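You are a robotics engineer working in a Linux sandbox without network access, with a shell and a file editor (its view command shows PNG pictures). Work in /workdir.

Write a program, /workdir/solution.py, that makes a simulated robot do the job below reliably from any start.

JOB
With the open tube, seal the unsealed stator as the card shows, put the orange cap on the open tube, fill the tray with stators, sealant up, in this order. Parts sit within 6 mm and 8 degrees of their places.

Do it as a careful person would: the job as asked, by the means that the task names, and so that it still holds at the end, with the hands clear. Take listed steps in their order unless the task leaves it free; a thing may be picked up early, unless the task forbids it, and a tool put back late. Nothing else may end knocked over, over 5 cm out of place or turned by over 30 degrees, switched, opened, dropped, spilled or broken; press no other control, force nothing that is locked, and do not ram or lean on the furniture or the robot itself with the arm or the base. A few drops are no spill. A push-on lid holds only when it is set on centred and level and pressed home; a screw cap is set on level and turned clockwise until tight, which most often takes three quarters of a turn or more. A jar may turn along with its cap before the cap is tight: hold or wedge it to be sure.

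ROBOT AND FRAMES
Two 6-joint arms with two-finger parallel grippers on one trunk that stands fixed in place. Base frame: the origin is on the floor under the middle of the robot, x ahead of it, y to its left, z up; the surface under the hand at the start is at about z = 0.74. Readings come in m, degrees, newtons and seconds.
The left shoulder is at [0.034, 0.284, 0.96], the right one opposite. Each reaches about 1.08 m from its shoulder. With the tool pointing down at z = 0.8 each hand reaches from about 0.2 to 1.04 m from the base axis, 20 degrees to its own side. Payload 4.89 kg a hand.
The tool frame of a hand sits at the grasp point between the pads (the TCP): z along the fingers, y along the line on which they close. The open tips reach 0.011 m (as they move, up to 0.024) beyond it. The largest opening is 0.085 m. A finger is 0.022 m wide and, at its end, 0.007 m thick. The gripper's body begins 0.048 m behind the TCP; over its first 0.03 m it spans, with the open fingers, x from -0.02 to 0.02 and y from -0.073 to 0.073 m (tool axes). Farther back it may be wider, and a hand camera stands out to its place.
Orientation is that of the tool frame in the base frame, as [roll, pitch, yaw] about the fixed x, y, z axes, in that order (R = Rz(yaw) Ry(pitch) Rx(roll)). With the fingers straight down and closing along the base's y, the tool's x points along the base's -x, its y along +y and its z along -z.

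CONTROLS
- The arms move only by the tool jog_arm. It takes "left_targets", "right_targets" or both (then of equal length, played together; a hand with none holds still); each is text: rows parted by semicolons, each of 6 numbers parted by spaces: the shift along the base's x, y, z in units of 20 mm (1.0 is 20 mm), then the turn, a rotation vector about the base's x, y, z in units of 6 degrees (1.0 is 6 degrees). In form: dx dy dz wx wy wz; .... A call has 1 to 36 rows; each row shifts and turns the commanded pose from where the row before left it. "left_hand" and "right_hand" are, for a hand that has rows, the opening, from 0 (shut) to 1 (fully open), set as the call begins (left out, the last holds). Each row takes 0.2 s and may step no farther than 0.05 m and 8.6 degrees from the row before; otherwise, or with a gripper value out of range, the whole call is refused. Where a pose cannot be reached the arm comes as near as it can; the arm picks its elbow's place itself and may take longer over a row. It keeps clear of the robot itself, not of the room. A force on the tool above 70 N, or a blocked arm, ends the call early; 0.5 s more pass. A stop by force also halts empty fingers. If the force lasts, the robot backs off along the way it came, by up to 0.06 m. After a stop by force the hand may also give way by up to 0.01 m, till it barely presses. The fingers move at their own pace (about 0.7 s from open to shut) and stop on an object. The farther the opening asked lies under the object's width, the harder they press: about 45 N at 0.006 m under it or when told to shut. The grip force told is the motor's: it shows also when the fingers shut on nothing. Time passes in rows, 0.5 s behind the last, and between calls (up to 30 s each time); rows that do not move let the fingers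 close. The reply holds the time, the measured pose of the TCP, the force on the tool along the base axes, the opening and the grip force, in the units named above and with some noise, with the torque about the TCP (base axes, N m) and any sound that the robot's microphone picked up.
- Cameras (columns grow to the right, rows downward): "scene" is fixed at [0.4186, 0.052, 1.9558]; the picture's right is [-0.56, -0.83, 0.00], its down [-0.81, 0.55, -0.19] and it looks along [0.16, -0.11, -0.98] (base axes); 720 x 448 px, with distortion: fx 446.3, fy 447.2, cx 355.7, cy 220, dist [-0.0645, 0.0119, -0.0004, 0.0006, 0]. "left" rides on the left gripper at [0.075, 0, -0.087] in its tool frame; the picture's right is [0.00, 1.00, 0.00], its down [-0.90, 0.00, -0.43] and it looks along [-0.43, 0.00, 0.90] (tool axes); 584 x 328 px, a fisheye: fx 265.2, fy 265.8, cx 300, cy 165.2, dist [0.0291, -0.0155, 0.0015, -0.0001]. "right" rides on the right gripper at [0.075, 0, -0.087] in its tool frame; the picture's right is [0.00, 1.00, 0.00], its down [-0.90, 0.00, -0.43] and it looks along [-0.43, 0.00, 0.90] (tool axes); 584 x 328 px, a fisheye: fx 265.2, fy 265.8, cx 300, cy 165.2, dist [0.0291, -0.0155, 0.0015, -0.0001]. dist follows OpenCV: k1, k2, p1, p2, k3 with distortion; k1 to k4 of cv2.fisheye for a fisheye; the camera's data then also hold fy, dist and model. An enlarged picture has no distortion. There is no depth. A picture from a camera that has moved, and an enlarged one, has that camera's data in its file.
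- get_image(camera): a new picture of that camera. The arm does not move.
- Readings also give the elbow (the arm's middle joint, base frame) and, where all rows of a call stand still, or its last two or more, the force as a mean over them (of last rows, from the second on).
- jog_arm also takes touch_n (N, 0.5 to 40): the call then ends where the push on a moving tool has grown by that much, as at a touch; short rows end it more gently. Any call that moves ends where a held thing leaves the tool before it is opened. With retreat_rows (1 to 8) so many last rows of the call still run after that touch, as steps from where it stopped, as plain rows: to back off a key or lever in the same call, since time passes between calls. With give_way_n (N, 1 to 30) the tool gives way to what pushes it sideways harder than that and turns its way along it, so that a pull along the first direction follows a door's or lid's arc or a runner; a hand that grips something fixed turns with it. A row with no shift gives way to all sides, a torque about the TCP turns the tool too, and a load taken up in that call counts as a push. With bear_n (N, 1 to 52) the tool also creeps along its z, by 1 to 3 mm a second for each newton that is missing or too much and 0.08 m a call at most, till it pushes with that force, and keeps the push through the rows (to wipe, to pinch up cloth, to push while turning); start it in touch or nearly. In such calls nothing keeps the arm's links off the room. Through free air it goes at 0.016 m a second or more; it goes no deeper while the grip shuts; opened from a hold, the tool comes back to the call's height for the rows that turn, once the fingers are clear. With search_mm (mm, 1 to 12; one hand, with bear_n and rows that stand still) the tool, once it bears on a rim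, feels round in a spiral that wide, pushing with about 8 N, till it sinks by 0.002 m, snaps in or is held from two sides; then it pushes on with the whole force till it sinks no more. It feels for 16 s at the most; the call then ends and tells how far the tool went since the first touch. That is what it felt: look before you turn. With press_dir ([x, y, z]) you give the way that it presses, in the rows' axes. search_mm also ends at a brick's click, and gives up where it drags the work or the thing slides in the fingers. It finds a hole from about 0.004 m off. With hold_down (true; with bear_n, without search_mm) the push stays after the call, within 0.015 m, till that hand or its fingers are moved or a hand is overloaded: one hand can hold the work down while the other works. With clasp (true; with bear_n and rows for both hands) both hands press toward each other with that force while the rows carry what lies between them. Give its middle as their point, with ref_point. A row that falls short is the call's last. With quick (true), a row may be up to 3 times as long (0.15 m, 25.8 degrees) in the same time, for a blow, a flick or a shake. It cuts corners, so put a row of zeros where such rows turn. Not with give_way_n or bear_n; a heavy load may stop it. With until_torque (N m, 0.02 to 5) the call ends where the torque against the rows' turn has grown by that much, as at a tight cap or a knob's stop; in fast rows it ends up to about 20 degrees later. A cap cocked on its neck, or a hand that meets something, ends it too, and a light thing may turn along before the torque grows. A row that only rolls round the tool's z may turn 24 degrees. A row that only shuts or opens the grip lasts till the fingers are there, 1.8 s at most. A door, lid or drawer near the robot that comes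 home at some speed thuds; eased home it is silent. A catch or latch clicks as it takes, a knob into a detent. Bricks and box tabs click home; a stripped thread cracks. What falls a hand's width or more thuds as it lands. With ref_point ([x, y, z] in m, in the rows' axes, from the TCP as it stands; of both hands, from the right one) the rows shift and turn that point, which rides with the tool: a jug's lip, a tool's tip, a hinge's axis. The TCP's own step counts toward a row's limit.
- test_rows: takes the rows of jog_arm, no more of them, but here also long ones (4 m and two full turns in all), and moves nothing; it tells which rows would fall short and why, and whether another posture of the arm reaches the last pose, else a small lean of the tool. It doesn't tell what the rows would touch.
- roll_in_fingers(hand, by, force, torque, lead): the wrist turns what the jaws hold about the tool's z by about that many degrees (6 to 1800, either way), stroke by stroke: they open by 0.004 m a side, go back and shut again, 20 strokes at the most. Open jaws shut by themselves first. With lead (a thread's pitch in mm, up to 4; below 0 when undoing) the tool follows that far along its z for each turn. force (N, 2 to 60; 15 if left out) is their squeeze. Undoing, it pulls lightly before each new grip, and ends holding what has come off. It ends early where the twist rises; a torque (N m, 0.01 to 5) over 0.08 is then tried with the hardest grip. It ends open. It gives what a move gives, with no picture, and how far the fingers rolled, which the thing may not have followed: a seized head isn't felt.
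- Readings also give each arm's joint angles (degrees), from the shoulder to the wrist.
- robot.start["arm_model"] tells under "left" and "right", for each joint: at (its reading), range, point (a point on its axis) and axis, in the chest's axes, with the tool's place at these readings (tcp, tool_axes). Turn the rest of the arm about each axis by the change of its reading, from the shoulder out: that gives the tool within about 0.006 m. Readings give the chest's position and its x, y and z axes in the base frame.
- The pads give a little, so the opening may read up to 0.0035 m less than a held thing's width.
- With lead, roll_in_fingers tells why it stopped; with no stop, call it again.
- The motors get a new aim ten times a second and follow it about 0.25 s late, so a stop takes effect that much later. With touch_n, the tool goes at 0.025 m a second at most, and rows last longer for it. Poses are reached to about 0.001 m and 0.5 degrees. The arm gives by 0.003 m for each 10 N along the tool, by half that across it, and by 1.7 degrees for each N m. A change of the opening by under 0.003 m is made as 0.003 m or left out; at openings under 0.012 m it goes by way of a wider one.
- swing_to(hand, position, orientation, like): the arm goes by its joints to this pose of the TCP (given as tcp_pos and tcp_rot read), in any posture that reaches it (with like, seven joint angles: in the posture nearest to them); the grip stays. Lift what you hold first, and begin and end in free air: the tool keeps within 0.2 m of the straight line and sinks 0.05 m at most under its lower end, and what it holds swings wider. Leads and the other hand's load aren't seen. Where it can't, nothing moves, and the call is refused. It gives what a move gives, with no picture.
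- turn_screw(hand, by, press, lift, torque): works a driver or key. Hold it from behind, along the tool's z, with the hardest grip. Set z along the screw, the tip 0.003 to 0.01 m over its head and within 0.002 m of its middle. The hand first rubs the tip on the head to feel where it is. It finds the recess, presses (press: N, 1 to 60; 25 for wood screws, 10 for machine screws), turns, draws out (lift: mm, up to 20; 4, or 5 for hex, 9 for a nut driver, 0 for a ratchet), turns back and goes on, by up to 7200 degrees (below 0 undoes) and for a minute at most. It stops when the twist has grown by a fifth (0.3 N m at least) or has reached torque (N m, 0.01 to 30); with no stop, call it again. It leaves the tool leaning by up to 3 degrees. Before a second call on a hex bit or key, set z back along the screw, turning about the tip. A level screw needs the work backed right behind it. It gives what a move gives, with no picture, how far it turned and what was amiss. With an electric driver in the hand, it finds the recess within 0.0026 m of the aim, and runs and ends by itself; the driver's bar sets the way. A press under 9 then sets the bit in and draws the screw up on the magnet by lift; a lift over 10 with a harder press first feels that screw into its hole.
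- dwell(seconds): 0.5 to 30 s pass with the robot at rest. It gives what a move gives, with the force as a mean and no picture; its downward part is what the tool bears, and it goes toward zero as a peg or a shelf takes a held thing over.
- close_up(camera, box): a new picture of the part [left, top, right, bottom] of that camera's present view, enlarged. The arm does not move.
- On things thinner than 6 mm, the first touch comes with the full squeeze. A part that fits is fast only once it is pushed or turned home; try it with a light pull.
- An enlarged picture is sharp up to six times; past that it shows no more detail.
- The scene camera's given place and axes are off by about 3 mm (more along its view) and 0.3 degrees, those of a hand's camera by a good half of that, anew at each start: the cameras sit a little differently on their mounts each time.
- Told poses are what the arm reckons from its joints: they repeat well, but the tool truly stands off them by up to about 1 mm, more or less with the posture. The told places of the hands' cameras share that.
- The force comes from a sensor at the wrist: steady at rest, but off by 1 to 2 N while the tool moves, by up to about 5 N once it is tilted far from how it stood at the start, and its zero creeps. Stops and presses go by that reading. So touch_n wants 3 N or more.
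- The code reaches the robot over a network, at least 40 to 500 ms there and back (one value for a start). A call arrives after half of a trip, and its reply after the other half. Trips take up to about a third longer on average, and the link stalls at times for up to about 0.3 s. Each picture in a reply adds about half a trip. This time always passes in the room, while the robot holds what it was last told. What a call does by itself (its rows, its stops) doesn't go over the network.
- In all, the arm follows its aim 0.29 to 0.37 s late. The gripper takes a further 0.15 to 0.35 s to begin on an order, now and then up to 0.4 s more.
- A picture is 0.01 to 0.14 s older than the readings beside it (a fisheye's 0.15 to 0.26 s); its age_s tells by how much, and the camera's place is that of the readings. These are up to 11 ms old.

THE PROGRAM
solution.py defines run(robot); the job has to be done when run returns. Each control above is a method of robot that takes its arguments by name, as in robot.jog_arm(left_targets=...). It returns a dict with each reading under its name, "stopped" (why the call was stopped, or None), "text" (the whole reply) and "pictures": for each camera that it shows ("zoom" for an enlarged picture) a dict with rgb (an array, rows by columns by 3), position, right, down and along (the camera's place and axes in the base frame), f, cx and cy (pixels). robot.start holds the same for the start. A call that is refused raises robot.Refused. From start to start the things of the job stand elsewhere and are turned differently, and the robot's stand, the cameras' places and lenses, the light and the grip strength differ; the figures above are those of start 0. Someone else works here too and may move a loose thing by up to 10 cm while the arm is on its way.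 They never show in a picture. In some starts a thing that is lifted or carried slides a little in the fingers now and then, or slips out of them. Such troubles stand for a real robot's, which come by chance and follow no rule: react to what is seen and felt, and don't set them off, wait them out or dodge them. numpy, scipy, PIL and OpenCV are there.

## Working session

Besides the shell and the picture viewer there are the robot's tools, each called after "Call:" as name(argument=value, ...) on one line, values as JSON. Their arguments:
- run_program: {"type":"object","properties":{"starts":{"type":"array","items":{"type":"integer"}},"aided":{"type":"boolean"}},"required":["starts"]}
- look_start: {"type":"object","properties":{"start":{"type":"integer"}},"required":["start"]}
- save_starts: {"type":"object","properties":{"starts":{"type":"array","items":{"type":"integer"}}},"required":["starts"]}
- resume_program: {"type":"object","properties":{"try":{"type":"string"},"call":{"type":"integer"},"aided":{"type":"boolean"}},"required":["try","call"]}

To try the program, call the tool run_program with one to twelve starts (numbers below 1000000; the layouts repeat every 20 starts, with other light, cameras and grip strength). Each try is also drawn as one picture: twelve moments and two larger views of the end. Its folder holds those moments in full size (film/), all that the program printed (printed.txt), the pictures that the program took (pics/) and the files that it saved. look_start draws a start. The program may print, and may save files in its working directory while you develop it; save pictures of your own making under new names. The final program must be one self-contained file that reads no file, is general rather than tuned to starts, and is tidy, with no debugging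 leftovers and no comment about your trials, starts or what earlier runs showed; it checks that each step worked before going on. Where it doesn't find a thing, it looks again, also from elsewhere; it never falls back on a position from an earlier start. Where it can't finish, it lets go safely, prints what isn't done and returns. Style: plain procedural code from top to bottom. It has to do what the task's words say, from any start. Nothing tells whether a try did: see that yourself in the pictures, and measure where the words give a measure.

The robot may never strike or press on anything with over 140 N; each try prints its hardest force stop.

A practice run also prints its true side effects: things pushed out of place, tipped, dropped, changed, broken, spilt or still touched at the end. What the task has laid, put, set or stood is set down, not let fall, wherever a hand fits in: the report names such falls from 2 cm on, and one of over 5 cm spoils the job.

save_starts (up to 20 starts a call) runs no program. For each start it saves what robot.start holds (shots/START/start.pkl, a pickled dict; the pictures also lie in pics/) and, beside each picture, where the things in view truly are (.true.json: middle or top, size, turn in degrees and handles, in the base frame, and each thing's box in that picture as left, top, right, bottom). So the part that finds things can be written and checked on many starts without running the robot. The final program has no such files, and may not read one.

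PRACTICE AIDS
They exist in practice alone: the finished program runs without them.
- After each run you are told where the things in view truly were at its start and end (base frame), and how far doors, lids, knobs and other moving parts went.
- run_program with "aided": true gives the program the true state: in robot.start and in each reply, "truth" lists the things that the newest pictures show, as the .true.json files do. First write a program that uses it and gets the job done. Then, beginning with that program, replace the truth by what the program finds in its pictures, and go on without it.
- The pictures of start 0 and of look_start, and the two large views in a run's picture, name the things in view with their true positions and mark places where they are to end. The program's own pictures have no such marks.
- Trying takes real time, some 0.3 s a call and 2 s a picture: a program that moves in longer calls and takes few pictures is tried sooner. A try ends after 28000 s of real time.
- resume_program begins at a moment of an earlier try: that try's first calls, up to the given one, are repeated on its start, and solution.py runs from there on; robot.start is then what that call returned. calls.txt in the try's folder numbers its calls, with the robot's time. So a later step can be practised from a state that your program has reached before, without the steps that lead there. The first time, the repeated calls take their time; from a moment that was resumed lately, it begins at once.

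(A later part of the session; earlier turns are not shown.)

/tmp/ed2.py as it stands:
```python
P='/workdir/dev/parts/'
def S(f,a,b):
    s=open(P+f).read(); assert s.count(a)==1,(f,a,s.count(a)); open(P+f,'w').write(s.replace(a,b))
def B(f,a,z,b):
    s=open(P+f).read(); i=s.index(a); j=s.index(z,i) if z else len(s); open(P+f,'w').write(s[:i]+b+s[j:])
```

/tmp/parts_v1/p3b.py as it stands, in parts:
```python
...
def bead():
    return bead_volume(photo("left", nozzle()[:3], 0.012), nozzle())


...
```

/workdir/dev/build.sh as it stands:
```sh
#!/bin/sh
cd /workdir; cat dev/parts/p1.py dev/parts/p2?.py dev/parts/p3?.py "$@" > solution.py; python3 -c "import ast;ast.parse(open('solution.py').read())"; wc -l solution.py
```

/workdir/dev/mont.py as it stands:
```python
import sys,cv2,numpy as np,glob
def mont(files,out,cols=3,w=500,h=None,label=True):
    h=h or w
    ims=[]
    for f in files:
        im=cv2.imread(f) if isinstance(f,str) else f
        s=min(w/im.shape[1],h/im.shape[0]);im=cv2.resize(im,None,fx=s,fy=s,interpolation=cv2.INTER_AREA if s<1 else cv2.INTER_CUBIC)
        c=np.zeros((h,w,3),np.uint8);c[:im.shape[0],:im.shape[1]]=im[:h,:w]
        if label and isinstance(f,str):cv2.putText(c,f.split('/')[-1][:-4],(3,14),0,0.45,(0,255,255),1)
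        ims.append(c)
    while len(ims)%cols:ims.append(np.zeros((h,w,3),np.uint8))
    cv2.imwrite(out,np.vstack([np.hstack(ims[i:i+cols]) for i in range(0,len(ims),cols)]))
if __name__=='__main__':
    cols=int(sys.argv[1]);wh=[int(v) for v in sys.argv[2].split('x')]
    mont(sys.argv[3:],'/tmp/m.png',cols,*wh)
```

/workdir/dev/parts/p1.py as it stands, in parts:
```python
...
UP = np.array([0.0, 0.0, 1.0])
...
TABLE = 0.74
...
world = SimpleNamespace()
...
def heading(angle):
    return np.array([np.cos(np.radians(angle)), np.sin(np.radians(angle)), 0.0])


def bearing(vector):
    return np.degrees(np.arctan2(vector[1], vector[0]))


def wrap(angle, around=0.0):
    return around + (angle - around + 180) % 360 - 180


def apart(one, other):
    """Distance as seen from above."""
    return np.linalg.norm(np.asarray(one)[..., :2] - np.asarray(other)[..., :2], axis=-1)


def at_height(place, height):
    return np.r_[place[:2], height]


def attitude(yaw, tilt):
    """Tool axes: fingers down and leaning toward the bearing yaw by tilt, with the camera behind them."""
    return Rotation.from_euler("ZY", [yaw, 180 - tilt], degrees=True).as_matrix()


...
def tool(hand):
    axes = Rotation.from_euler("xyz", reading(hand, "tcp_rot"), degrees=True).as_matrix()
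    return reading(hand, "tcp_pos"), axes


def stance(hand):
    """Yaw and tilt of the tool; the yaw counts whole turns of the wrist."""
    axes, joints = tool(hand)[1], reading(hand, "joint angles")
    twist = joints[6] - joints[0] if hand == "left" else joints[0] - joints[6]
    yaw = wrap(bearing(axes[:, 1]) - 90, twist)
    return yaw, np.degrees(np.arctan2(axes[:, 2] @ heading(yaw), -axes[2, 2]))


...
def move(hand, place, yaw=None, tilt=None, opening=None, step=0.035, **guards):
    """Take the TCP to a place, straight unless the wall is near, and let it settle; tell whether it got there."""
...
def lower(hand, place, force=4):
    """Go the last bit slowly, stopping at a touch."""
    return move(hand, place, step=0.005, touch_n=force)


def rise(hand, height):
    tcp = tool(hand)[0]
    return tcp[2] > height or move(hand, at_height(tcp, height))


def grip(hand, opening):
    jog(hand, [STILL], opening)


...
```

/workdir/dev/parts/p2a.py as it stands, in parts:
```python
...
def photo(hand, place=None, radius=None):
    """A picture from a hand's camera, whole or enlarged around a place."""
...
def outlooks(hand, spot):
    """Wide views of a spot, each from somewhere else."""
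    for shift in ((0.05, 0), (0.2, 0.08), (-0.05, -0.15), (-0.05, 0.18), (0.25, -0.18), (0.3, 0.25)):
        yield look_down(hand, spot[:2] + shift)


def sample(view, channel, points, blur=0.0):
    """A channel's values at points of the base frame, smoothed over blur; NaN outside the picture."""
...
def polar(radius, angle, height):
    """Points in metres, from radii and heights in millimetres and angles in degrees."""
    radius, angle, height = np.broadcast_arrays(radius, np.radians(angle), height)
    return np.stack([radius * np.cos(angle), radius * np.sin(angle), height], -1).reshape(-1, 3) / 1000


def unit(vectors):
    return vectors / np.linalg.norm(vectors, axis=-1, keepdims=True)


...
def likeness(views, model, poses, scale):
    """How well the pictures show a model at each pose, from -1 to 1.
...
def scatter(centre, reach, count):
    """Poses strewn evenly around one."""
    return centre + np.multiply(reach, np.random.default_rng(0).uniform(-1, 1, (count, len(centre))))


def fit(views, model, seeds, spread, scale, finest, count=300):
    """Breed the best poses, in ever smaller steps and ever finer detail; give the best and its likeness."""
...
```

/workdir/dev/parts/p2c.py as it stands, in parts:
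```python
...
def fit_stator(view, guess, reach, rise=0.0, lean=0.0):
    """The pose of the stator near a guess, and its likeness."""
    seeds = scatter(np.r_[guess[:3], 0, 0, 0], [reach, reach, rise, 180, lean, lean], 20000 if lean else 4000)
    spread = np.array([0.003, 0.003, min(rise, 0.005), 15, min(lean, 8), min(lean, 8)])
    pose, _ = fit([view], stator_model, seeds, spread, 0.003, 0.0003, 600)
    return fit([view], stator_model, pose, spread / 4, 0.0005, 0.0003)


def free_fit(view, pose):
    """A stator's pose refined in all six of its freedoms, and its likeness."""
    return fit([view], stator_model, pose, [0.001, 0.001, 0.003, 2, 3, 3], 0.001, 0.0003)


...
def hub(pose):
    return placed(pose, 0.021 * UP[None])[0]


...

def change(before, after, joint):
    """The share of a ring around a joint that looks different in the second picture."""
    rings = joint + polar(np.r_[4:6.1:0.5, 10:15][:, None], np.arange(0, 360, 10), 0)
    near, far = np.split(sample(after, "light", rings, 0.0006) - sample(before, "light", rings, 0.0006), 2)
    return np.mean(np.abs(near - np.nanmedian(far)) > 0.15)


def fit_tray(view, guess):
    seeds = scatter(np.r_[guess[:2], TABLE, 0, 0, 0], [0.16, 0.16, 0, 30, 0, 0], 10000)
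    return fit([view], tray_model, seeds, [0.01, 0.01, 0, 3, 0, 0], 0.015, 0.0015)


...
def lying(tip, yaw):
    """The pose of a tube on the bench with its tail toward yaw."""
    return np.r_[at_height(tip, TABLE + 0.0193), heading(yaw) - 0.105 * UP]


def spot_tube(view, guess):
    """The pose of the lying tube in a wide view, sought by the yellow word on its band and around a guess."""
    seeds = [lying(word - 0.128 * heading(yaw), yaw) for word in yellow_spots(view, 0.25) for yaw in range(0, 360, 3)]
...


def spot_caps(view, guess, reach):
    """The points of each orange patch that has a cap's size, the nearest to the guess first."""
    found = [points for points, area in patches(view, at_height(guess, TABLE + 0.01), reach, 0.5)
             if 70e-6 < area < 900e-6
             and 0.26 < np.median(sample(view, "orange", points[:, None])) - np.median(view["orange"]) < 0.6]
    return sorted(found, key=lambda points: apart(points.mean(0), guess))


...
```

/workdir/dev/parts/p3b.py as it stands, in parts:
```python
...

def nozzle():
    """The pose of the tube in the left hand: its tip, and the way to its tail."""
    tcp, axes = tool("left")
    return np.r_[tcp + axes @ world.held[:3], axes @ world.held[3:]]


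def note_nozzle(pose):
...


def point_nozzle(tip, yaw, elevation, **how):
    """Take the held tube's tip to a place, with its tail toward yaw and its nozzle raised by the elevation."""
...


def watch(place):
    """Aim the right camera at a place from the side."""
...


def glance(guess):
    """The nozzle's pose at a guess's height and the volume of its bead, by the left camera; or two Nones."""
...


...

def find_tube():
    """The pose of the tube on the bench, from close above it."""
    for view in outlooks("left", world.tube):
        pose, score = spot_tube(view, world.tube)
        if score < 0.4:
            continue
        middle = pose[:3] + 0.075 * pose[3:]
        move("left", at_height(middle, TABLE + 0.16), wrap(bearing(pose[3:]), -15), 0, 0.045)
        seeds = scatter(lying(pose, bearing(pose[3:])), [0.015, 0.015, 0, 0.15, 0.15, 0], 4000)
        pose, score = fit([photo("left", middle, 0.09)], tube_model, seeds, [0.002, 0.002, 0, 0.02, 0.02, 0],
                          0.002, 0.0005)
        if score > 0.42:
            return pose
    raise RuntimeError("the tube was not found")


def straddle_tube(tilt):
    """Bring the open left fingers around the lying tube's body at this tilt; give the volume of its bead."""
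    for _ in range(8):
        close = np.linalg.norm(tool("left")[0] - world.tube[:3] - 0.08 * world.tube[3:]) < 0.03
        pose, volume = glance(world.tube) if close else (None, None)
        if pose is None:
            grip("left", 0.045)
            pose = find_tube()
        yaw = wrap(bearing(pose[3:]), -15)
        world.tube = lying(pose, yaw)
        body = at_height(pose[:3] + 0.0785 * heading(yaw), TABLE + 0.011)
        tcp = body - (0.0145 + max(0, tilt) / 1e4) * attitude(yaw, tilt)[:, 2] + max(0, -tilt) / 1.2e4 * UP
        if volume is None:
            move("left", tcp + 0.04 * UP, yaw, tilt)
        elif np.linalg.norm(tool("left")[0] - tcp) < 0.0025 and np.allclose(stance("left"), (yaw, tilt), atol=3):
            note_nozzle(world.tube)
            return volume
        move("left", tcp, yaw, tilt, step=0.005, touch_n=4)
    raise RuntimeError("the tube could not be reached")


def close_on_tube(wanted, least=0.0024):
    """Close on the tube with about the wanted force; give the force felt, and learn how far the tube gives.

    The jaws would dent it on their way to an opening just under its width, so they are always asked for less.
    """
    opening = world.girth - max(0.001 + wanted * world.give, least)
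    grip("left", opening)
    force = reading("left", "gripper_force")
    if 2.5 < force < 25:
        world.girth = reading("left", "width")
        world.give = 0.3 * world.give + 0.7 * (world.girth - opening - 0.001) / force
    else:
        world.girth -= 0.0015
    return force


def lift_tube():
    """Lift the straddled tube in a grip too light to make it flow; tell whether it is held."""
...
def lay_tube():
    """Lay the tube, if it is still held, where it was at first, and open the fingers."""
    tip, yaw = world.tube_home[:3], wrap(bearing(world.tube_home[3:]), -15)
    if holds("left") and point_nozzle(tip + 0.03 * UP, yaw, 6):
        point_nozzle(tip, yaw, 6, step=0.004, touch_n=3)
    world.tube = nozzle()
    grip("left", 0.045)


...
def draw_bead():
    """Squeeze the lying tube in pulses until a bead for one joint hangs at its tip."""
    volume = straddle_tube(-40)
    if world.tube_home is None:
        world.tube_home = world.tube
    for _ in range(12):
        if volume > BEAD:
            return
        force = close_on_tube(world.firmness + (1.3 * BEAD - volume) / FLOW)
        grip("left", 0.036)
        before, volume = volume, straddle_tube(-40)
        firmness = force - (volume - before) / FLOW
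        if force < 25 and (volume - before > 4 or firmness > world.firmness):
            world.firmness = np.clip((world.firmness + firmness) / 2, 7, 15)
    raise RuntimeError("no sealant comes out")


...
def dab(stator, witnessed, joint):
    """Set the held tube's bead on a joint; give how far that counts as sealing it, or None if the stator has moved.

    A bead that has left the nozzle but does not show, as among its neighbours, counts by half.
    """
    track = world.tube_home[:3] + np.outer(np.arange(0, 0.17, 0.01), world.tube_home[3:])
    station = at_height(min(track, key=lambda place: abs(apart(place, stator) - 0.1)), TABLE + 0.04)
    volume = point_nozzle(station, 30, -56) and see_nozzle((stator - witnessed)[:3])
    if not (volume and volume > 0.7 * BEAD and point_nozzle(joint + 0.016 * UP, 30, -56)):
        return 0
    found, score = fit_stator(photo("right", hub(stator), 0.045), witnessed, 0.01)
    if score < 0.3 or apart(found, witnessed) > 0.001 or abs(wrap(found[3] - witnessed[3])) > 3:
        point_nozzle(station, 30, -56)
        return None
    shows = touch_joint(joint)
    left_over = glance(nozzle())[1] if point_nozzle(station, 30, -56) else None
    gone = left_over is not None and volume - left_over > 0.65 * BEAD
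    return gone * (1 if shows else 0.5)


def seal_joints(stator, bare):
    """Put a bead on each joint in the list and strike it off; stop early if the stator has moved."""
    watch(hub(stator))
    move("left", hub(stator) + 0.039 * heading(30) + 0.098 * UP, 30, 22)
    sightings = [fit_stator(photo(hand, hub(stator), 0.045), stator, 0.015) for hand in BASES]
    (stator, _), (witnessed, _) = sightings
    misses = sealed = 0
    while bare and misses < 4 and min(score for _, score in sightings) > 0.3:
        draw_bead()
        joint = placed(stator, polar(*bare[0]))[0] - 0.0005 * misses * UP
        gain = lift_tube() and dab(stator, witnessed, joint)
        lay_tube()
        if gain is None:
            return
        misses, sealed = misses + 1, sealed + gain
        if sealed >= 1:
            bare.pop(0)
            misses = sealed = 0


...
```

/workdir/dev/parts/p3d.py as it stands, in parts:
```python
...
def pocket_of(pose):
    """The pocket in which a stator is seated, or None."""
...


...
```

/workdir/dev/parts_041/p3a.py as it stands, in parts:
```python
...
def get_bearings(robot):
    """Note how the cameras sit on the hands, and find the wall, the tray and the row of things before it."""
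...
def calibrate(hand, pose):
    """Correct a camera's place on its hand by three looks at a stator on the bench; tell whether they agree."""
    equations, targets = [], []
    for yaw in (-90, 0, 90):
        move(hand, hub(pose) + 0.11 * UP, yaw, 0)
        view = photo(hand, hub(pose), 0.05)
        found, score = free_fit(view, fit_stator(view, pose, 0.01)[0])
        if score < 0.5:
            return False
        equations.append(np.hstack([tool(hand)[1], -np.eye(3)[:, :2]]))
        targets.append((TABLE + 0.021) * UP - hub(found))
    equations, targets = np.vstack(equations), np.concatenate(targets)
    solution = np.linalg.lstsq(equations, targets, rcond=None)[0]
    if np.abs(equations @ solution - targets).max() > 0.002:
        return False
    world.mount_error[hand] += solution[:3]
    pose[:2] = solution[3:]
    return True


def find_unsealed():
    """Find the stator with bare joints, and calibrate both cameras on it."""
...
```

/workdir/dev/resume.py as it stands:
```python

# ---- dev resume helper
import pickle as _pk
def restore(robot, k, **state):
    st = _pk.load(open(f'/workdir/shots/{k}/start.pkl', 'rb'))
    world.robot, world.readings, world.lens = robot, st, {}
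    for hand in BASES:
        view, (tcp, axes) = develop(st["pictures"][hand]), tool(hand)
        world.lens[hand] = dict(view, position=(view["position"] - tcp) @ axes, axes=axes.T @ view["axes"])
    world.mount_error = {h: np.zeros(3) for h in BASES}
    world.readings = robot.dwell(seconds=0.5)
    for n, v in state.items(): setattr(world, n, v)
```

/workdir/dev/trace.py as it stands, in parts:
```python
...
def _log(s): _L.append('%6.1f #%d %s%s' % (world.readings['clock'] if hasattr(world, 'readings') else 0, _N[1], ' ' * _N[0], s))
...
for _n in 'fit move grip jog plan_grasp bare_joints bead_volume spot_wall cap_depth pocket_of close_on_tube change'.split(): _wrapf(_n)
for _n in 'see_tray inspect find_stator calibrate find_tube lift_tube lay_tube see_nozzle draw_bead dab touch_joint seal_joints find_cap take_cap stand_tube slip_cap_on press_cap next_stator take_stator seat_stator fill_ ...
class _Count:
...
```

View /tmp/m.png

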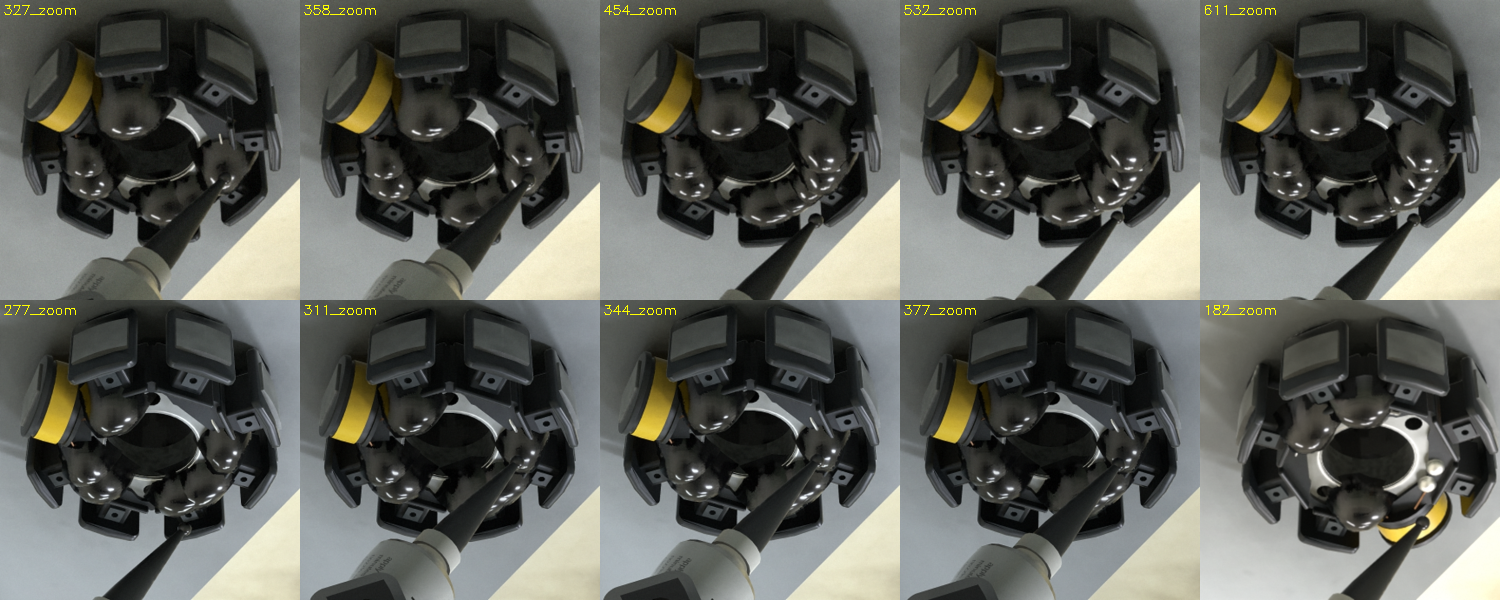

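```bash
cd /workdir && cat > /tmp/e1.py <<'E'
exec(open('/tmp/ed2.py').read())
B('p2c.py','def change(','def fit_tray','''def change(before, after, joint):
    """The share of a joint's near surroundings that looks different in the second picture."""
    rings = joint + polar(np.r_[0.5:3.6:0.5, 10:17][:, None], np.arange(0, 360, 10), 0)
    near, far = np.split(sample(after, "light", rings, 0.0003) - sample(before, "light", rings, 0.0003), 2)
    return np.mean(np.abs(near - np.nanmedian(far)) > 0.12)


''')
S('p2c.py','def free_fit(','''def flat_fit(view, pose):
    """The pose of a stator that lies flat very near a known pose, and its likeness."""
    seeds = scatter(np.r_[at_height(pose, TABLE), pose[3], 0, 0], [0.004, 0.004, 0, 6, 0, 0], 1500)
    return fit([view], stator_model, seeds, [0.001, 0.001, 0, 2, 0, 0], 0.0008, 0.0003)


def free_fit(''')
S('p3a.py','found, score = free_fit(view, fit_stator(view, pose, 0.01)[0])','found, score = free_fit(view, fit_stator(view, at_height(pose, TABLE), 0.01)[0])')
S('p3b.py','> 0.55','> 0.45')
S('p3b.py','''fit_stator(photo("right", hub(stator), 0.045), witnessed, 0.01)
    if score < 0.3 or apart(found, witnessed) > 0.001 or''','''flat_fit(photo("right", hub(stator), 0.045), witnessed)
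    if score < 0.3 or apart(found, witnessed) > 0.0015 or''')
S('p3b.py','fit_stator(photo(hand, hub(stator), 0.045), stator, 0.015)','flat_fit(photo(hand, hub(stator), 0.045), stator)')
B('p3b.py','def find_tube','def close_on_tube','''def find_tube():
    """The pose of the tube, from two places close above it."""
    for view in outlooks("left", world.tube):
        pose, score = spot_tube(view, world.tube)
        if score < 0.35:
            continue
        middle, yaw, views = pose[:3] + 0.085 * pose[3:], tail_yaw(pose), []
        for side in (-0.04, 0.04):
            move("left", at_height(middle, TABLE + 0.18) + side * heading(yaw + 90), yaw, 0, 0.045)
            views.append(photo("left", middle, 0.11))
        pose, score = fit_tube(views, pose)
        if score > 0.42:
            return pose
    raise RuntimeError("the tube was not found")


def fetch_tube(pose):
    """Take the tube from where it has fallen across something, and lay it where it was at first."""
    tcp = pose[:3] + 0.0785 * pose[3:] + 0.016 * UP
    if move("left", tcp + 0.04 * UP, tail_yaw(pose), 0):
        lower("left", tcp)
        note_nozzle(pose)
        if lift_tube() and rise("left", TABLE + 0.1):
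            point_nozzle(world.tube_home[:3] + 0.07 * UP, tail_yaw(world.tube_home), 6)
        lay_tube()


def straddle_tube(tilt):
    """Bring the open left fingers around the lying tube's body at this tilt; give the volume of its bead."""
    for _ in range(10):
        close = np.linalg.norm(tool("left")[0] - world.tube[:3] - 0.08 * world.tube[3:]) < 0.03
        pose, volume = glance(world.tube) if close else (None, None)
        if pose is None:
            grip("left", 0.045)
            pose = find_tube()
            if world.tube_home is None:
                world.tube_home = lying(pose, tail_yaw(pose))
            if pose[2] + 0.08 * pose[5] > TABLE + 0.017:
                fetch_tube(pose)
                continue
        yaw = tail_yaw(pose)
        world.tube = lying(pose, yaw)
        body = at_height(pose[:3] + 0.0785 * heading(yaw), TABLE + 0.011)
        tcp = body - (0.0145 + max(0, tilt) / 1e4) * attitude(yaw, tilt)[:, 2] + max(0, -tilt) / 1.2e4 * UP
        if volume is None:
            move("left", tcp + 0.04 * UP, yaw, tilt)
        elif np.linalg.norm(tool("left")[0] - tcp) < 0.0025 and np.allclose(stance("left"), (yaw, tilt), atol=3):
            note_nozzle(world.tube)
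            return volume
        move("left", tcp, yaw, tilt, step=0.005, touch_n=4)
    raise RuntimeError("the tube could not be reached")


''')
S('p3b.py','''def nozzle():''','''def tail_yaw(pose):
    """The tube's bearing, counted as the left wrist can turn to it."""
    return wrap(bearing(pose[3:]), -15)


def nozzle():''')
S('p3b.py','world.tube_home[:3], wrap(bearing(world.tube_home[3:]), -15)','world.tube_home[:3], tail_yaw(world.tube_home)')
S('p3b.py','''    world.tube = nozzle()
''','''    world.tube = lying(nozzle(), tail_yaw(nozzle()))
''')
S('p3b.py','''    if world.tube_home is None:
        world.tube_home = world.tube
    for _ in range(12)''','''    for _ in range(12)''')
S('p2c.py','def spot_caps(','''def fit_tube(views, guess):
    """The pose and likeness of the tube near a guess, even if it rests on something."""
    seeds = scatter(lying(guess, bearing(guess[3:])), [0.03, 0.03, 0, 0.15, 0.15, 0], 10000)
    pose, _ = fit(views[:1], tube_model, seeds, [0.002, 0.002, 0, 0.02, 0.02, 0], 0.003, 0.001)
    ends = pose[:3] + np.outer([0, 0.13], pose[3:])
    lifts = scatter(np.array([0.05, 0.08]), [0.11, 0.12], 3000)[..., None]
    tips, tails = np.moveaxis(ends + lifts * (views[0]["position"] - ends), 1, 0)
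    return fit(views, tube_model, np.hstack([tips, unit(tails - tips)]), [0.002, 0.002, 0.002, 0.02, 0.02, 0.02],
               0.002, 0.0005, 600)


def spot_caps(''')
S('p3d.py','''        if pose is None:
            duds.append(place)
        elif pocket_of(pose) is not None:
            world.seated.add(pocket_of(pose))
''','''        if pose is None:
            duds.append(place)
        elif pocket_of(pose) is not None:
            duds.append(place)
            world.seated.add(pocket_of(pose))
''')
E
python3 /tmp/e1.py && sed -i "s/find_tube lift_tube/find_tube fetch_tube lift_tube/" dev/trace.py && cat > /tmp/x.py <<'E'

def run(robot):
    robot=_Count(robot)
    try:
        restore(robot, 15, wall=-0.69, girth=0.0292, give=0.00019, firmness=10.3)
        world.mount_error["left"]=np.array(MOUNTL)
        world.tube_home=lying(np.array([0.4689,-0.02,0]),98.6)
        world.tube=lying(np.array([0.467,-0.016,0]),30)
        print(straddle_tube(-40))
    finally:
        open('log.txt', 'w').write('\n'.join(_L) + '\n')
E
tail -1 runs/043_start115/log.txt; grep spot_wall runs/043_start115/log.txt; ls shots | tr '\n' ' '
```

```text
 231.0 #141 mount {'left': array([-0.0011, -0.0012,  0.0011]), 'right': array([ 0.0002, -0.0017,  0.0001])}
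   0.0 #0 < spot_wall (-0.6878,0.119)
0 1 10 11 12 13 14 15 16 17 18 19 2 3 4 5 6 7 8 9 
```

Call:
save_starts(starts=[115])

```text
shots/115: start.pkl, pics/000_scene.true.json, pics/000_right.true.json, pics/000_left.true.json
```

```bash
cd /workdir && sed -i 's/MOUNTL/[-0.0011,-0.0012,0.0011]/; s/restore(robot, 15/restore(robot, 115/' /tmp/x.py && dev/build.sh dev/trace.py dev/resume.py /tmp/x.py
```

```text
1202 solution.py
```

Call:
resume_program(try="043_start115", call=80)

```text
start 115: the program ran to its end; ended at 164 s after 20 calls; force stops 0; side effects: none; picture: runs/045_start115/film.png
truly, at the start (base frame, m): open tube middle [0.457, 0.067, 0.75], turned -82.0 degrees; unsealed stator middle [0.461, -0.132, 0.753], turned 179.0 degrees; taped stator middle [0.489, 0.246, 0.753], turned -10.0 degrees; taped stator middle [0.6, 0.214, 0.753], turned -88.0 degrees; taped stator middle [0.869, 0.251, 0.753], turned -71.0 degrees; taped stator middle [0.471, 0.416, 0.753], turned -163.0 degrees; taped stator middle [0.636, 0.439, 0.753], turned 149.0 degrees; taped stator middle [0.786, 0.409, 0.753], turned -114.0 degrees; taped stator middle [0.404, -0.43, 0.753], turned -54.0 degrees; taped stator middle [0.66, -0.378, 0.753], turned -173.0 degrees; taped stator middle [0.725, -0.525, 0.753], turned -81.0 degrees; taped stator middle [0.412, -0.545, 0.753], turned -2.0 degrees; taped stator middle [0.607, -0.521, 0.753], turned -135.0 degrees; orange cap middle [0.475, -0.24, 0.76], turned -86.0 degrees; batch stator tray middle [0.71, -0.08, 0.758], turned 0.0 degrees
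truly, at the end (base frame, m): open tube middle [0.456, 0.066, 0.75], turned -80.0 degrees; unsealed stator middle [0.461, -0.132, 0.753], turned 179.0 degrees; taped stator middle [0.489, 0.246, 0.753], turned -10.0 degrees; taped stator middle [0.6, 0.214, 0.753], turned -88.0 degrees; taped stator middle [0.869, 0.251, 0.753], turned -71.0 degrees; taped stator middle [0.471, 0.416, 0.753], turned -163.0 degrees; taped stator middle [0.636, 0.439, 0.753], turned 149.0 degrees; taped stator middle [0.786, 0.409, 0.753], turned -114.0 degrees; taped stator middle [0.404, -0.43, 0.753], turned -54.0 degrees; taped stator middle [0.66, -0.378, 0.753], turned -173.0 degrees; taped stator middle [0.725, -0.525, 0.753], turned -81.0 degrees; taped stator middle [0.412, -0.545, 0.753], turned -2.0 degrees; taped stator middle [0.607, -0.521, 0.753], turned -135.0 degrees; orange cap middle [0.475, -0.24, 0.76], turned -86.0 degrees; batch stator tray middle [0.71, -0.08, 0.758], turned 0.0 degrees
44.61512000000007
```

```bash
cd /workdir && cut -c1-150 runs/045_start115/log.txt; python3 dev/mont.py 5 380x380 $(ls runs/045_start115/pics/*.png | tail -5)
```

```text
 134.6 #2 grip l 0.0450 w0.0452 g0.0
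 134.6 #2 > find_tube ()
 137.5 #3  move l [ 0.5482 -0.016   1.0595] [  0. -25.] err [-0.  -0.4 -0.4] F[ 0.4  0.7 -0.2] w0.0452 g0.0
 137.5 #4  fit tube_model ([ 0.4597 -0.0182  0.7593  0.8442  0.5275 -0.095 ],0.5177)
 140.7 #5  move l [ 0.5527 -0.0073  0.92  ] [32. -0.] err [-0.8  0.3 -0.2] F[0.2 0.3 0. ] w0.0452 g0.1
 142.7 #7  move l [0.5103 0.0605 0.92  ] [32. -0.] err [ 0.2 -0.8  0.3] F[ 0.2  0.3 -0.4] w0.0452 g0.0
 142.7 #8  fit tube_model ([ 0.464  -0.0113  0.7593  0.8274  0.5568 -0.0731],0.4512)
 142.7 #8  fit tube_model ([ 0.4623 -0.0188  0.798   0.8377  0.513  -0.1872],0.6622)
 142.7 #8 < find_tube [ 0.4623 -0.0188  0.798   0.8377  0.513  -0.1872]
 142.7 #8 > fetch_tube ([ 0.4623 -0.0188  0.798   0.8377  0.513  -0.1872])
 145.0 #9  move l [0.528  0.0214 0.8393] [32.  0.] err [ 0.2  0.5 -0.2] F[-0.3  0.3  0.8] w0.0452 g0.0
 147.7 #10  move l [0.528  0.0214 0.7993] [32.  0.] err [-0.3 -0.4  0.2] F[ 0.4  0.4 -0.6] w0.0452 g0.0
 147.7 #10  > lift_tube ()
 149.3 #11   grip l 0.0268 w0.0292 g7.6
 149.3 #11   < close_on_tube 7.6
 150.6 #12   move l [0.5277 0.021  0.8296] [32.  0.] err [ 0.   0.1 -0.2] F[-0.2 -0.2 -1.8] w0.0292 g7.0
 150.6 #12  < lift_tube True
 151.9 #13  move l [0.5277 0.0211 0.84  ] [32.  0.] err [ 0.3 -0.1  0. ] F[ 0.8 -0.1 -1.3] w0.0292 g7.3
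 155.1 #14  move l [0.4582 0.0555 0.8372] [98.  5.] err [-0.5 -0.6 -0.6] F[ 0.7  0.  -0.5] w0.0292 g7.1
 155.1 #14  > lay_tube ()
 156.6 #15   move l [0.4582 0.0555 0.7972] [98.  5.] err [ 0.6 -0.1  0.2] F[0.5 0.2 0.2] w0.0292 g7.3
 159.4 #16   move l [0.4582 0.0555 0.7672] [99.  5.] err [-0.7 -0.3  0.3] F[-0.1  0.9 -0.3] w0.0292 g7.1
 160.7 #17   grip l 0.0450 w0.0452 g0.0
 160.7 #17  < lay_tube None
 160.7 #17 < fetch_tube None
 160.7 #18 fit nozzle_model ([ 0.471  -0.0185  0.7593 -0.1633  0.9799 -0.1148],0.6367)
 160.7 #18 < bead_volume 39.92
 163.5 #19 move l [0.4566 0.0681 0.7654] [ 99. -40.] err [ 0.7  0.5 -0.5] F[-0.8  0.1 -3.2] w0.0452 g0.1
 163.5 #20 fit nozzle_model ([ 0.4713 -0.0193  0.7593 -0.1695  0.9783 -0.119 ],0.6713)
 163.5 #20 < bead_volume 44.62
```

View /tmp/m.png

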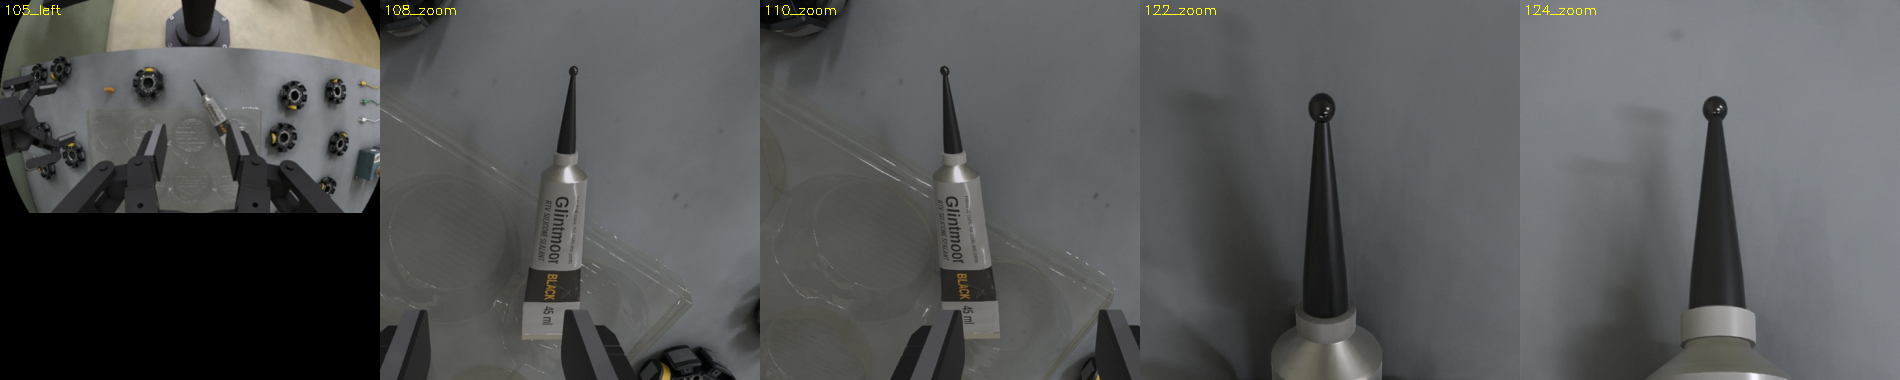

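```bash
cd /workdir && sed -i 's/scatter(np.array(\[0.05, 0.08\]), \[0.11, 0.12\], 3000)/scatter(np.array([0.08, 0.08]), 0.14, 4000)/' dev/parts/p2c.py && cat > dev/x_tubedrop.py <<'E'

def _job(robot):
    get_bearings(robot)
    world.stator = find_unsealed()
    world.tube, world.tube_home = lying(world.stator[:3] + [0, 0.1, 0], 90), None
    world.girth, world.give, world.firmness = 0.0293, 0.00017, 10.3
    watch(hub(world.stator))
    dice = np.random.default_rng(int(world.stator[0] * 1e6))
    for n, kind in enumerate(['station', 'joint', 'path', 'up', 'joint', 'uppath', 'path', 'joint', 'up', 'station', 'uppath', 'joint']):
        t0 = world.readings['clock']
        straddle_tube(10 if kind[:2] == 'up' else -40)
        t1 = world.readings['clock']
        if not lift_tube(): print('nolift'); continue
        if apart(nozzle(), world.tube_home) > 0.02:
            point_nozzle(world.tube_home[:3] + 0.05 * UP, tail_yaw(world.tube_home), 6); lay_tube(); straddle_tube(10 if kind[:2] == 'up' else -40); lift_tube()
        track = world.tube_home[:3] + np.outer(np.arange(0, 0.17, 0.01), world.tube_home[3:])
        station = at_height(min(track, key=lambda place: abs(apart(place, world.stator) - 0.1)), TABLE + 0.04)
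        top = at_height(world.tube_home[:3] + 0.085 * world.tube_home[3:], TABLE + 0.175)
        f = dice.uniform(0.3, 0.8)
        if kind == 'station': point_nozzle(station, 30, -56)
        if kind == 'path': point_nozzle(nozzle()[:3] * (1 - f) + f * station, 90 - 60 * f, 6 - 62 * f)
        if kind == 'joint':
            point_nozzle(station, 30, -56); point_nozzle(hub(world.stator) + 0.021 * heading(dice.uniform(0, 360)) + dice.choice([0.006, 0.018]) * UP, 30, -56)
        if kind == 'up': rise('left', TABLE + 0.09); point_nozzle(top + dice.choice([0, 0.015]) * UP, 60, 90)
        if kind == 'uppath': rise('left', TABLE + 0.09); point_nozzle(nozzle()[:3] * (1 - f) + f * top + 0.015 * UP, 90 - 30 * f, 6 + 84 * f)
        grip('left', 0.045)
        _log('DROP %d %s' % (n, kind)); print('%s(%.0f)' % (kind, t1 - t0), end=' ')
        lay_tube()
    straddle_tube(-40)
    print('ok')
_run = _job
E
dev/build.sh dev/trace.py dev/x_tubedrop.py
```

```text
1210 solution.py
```

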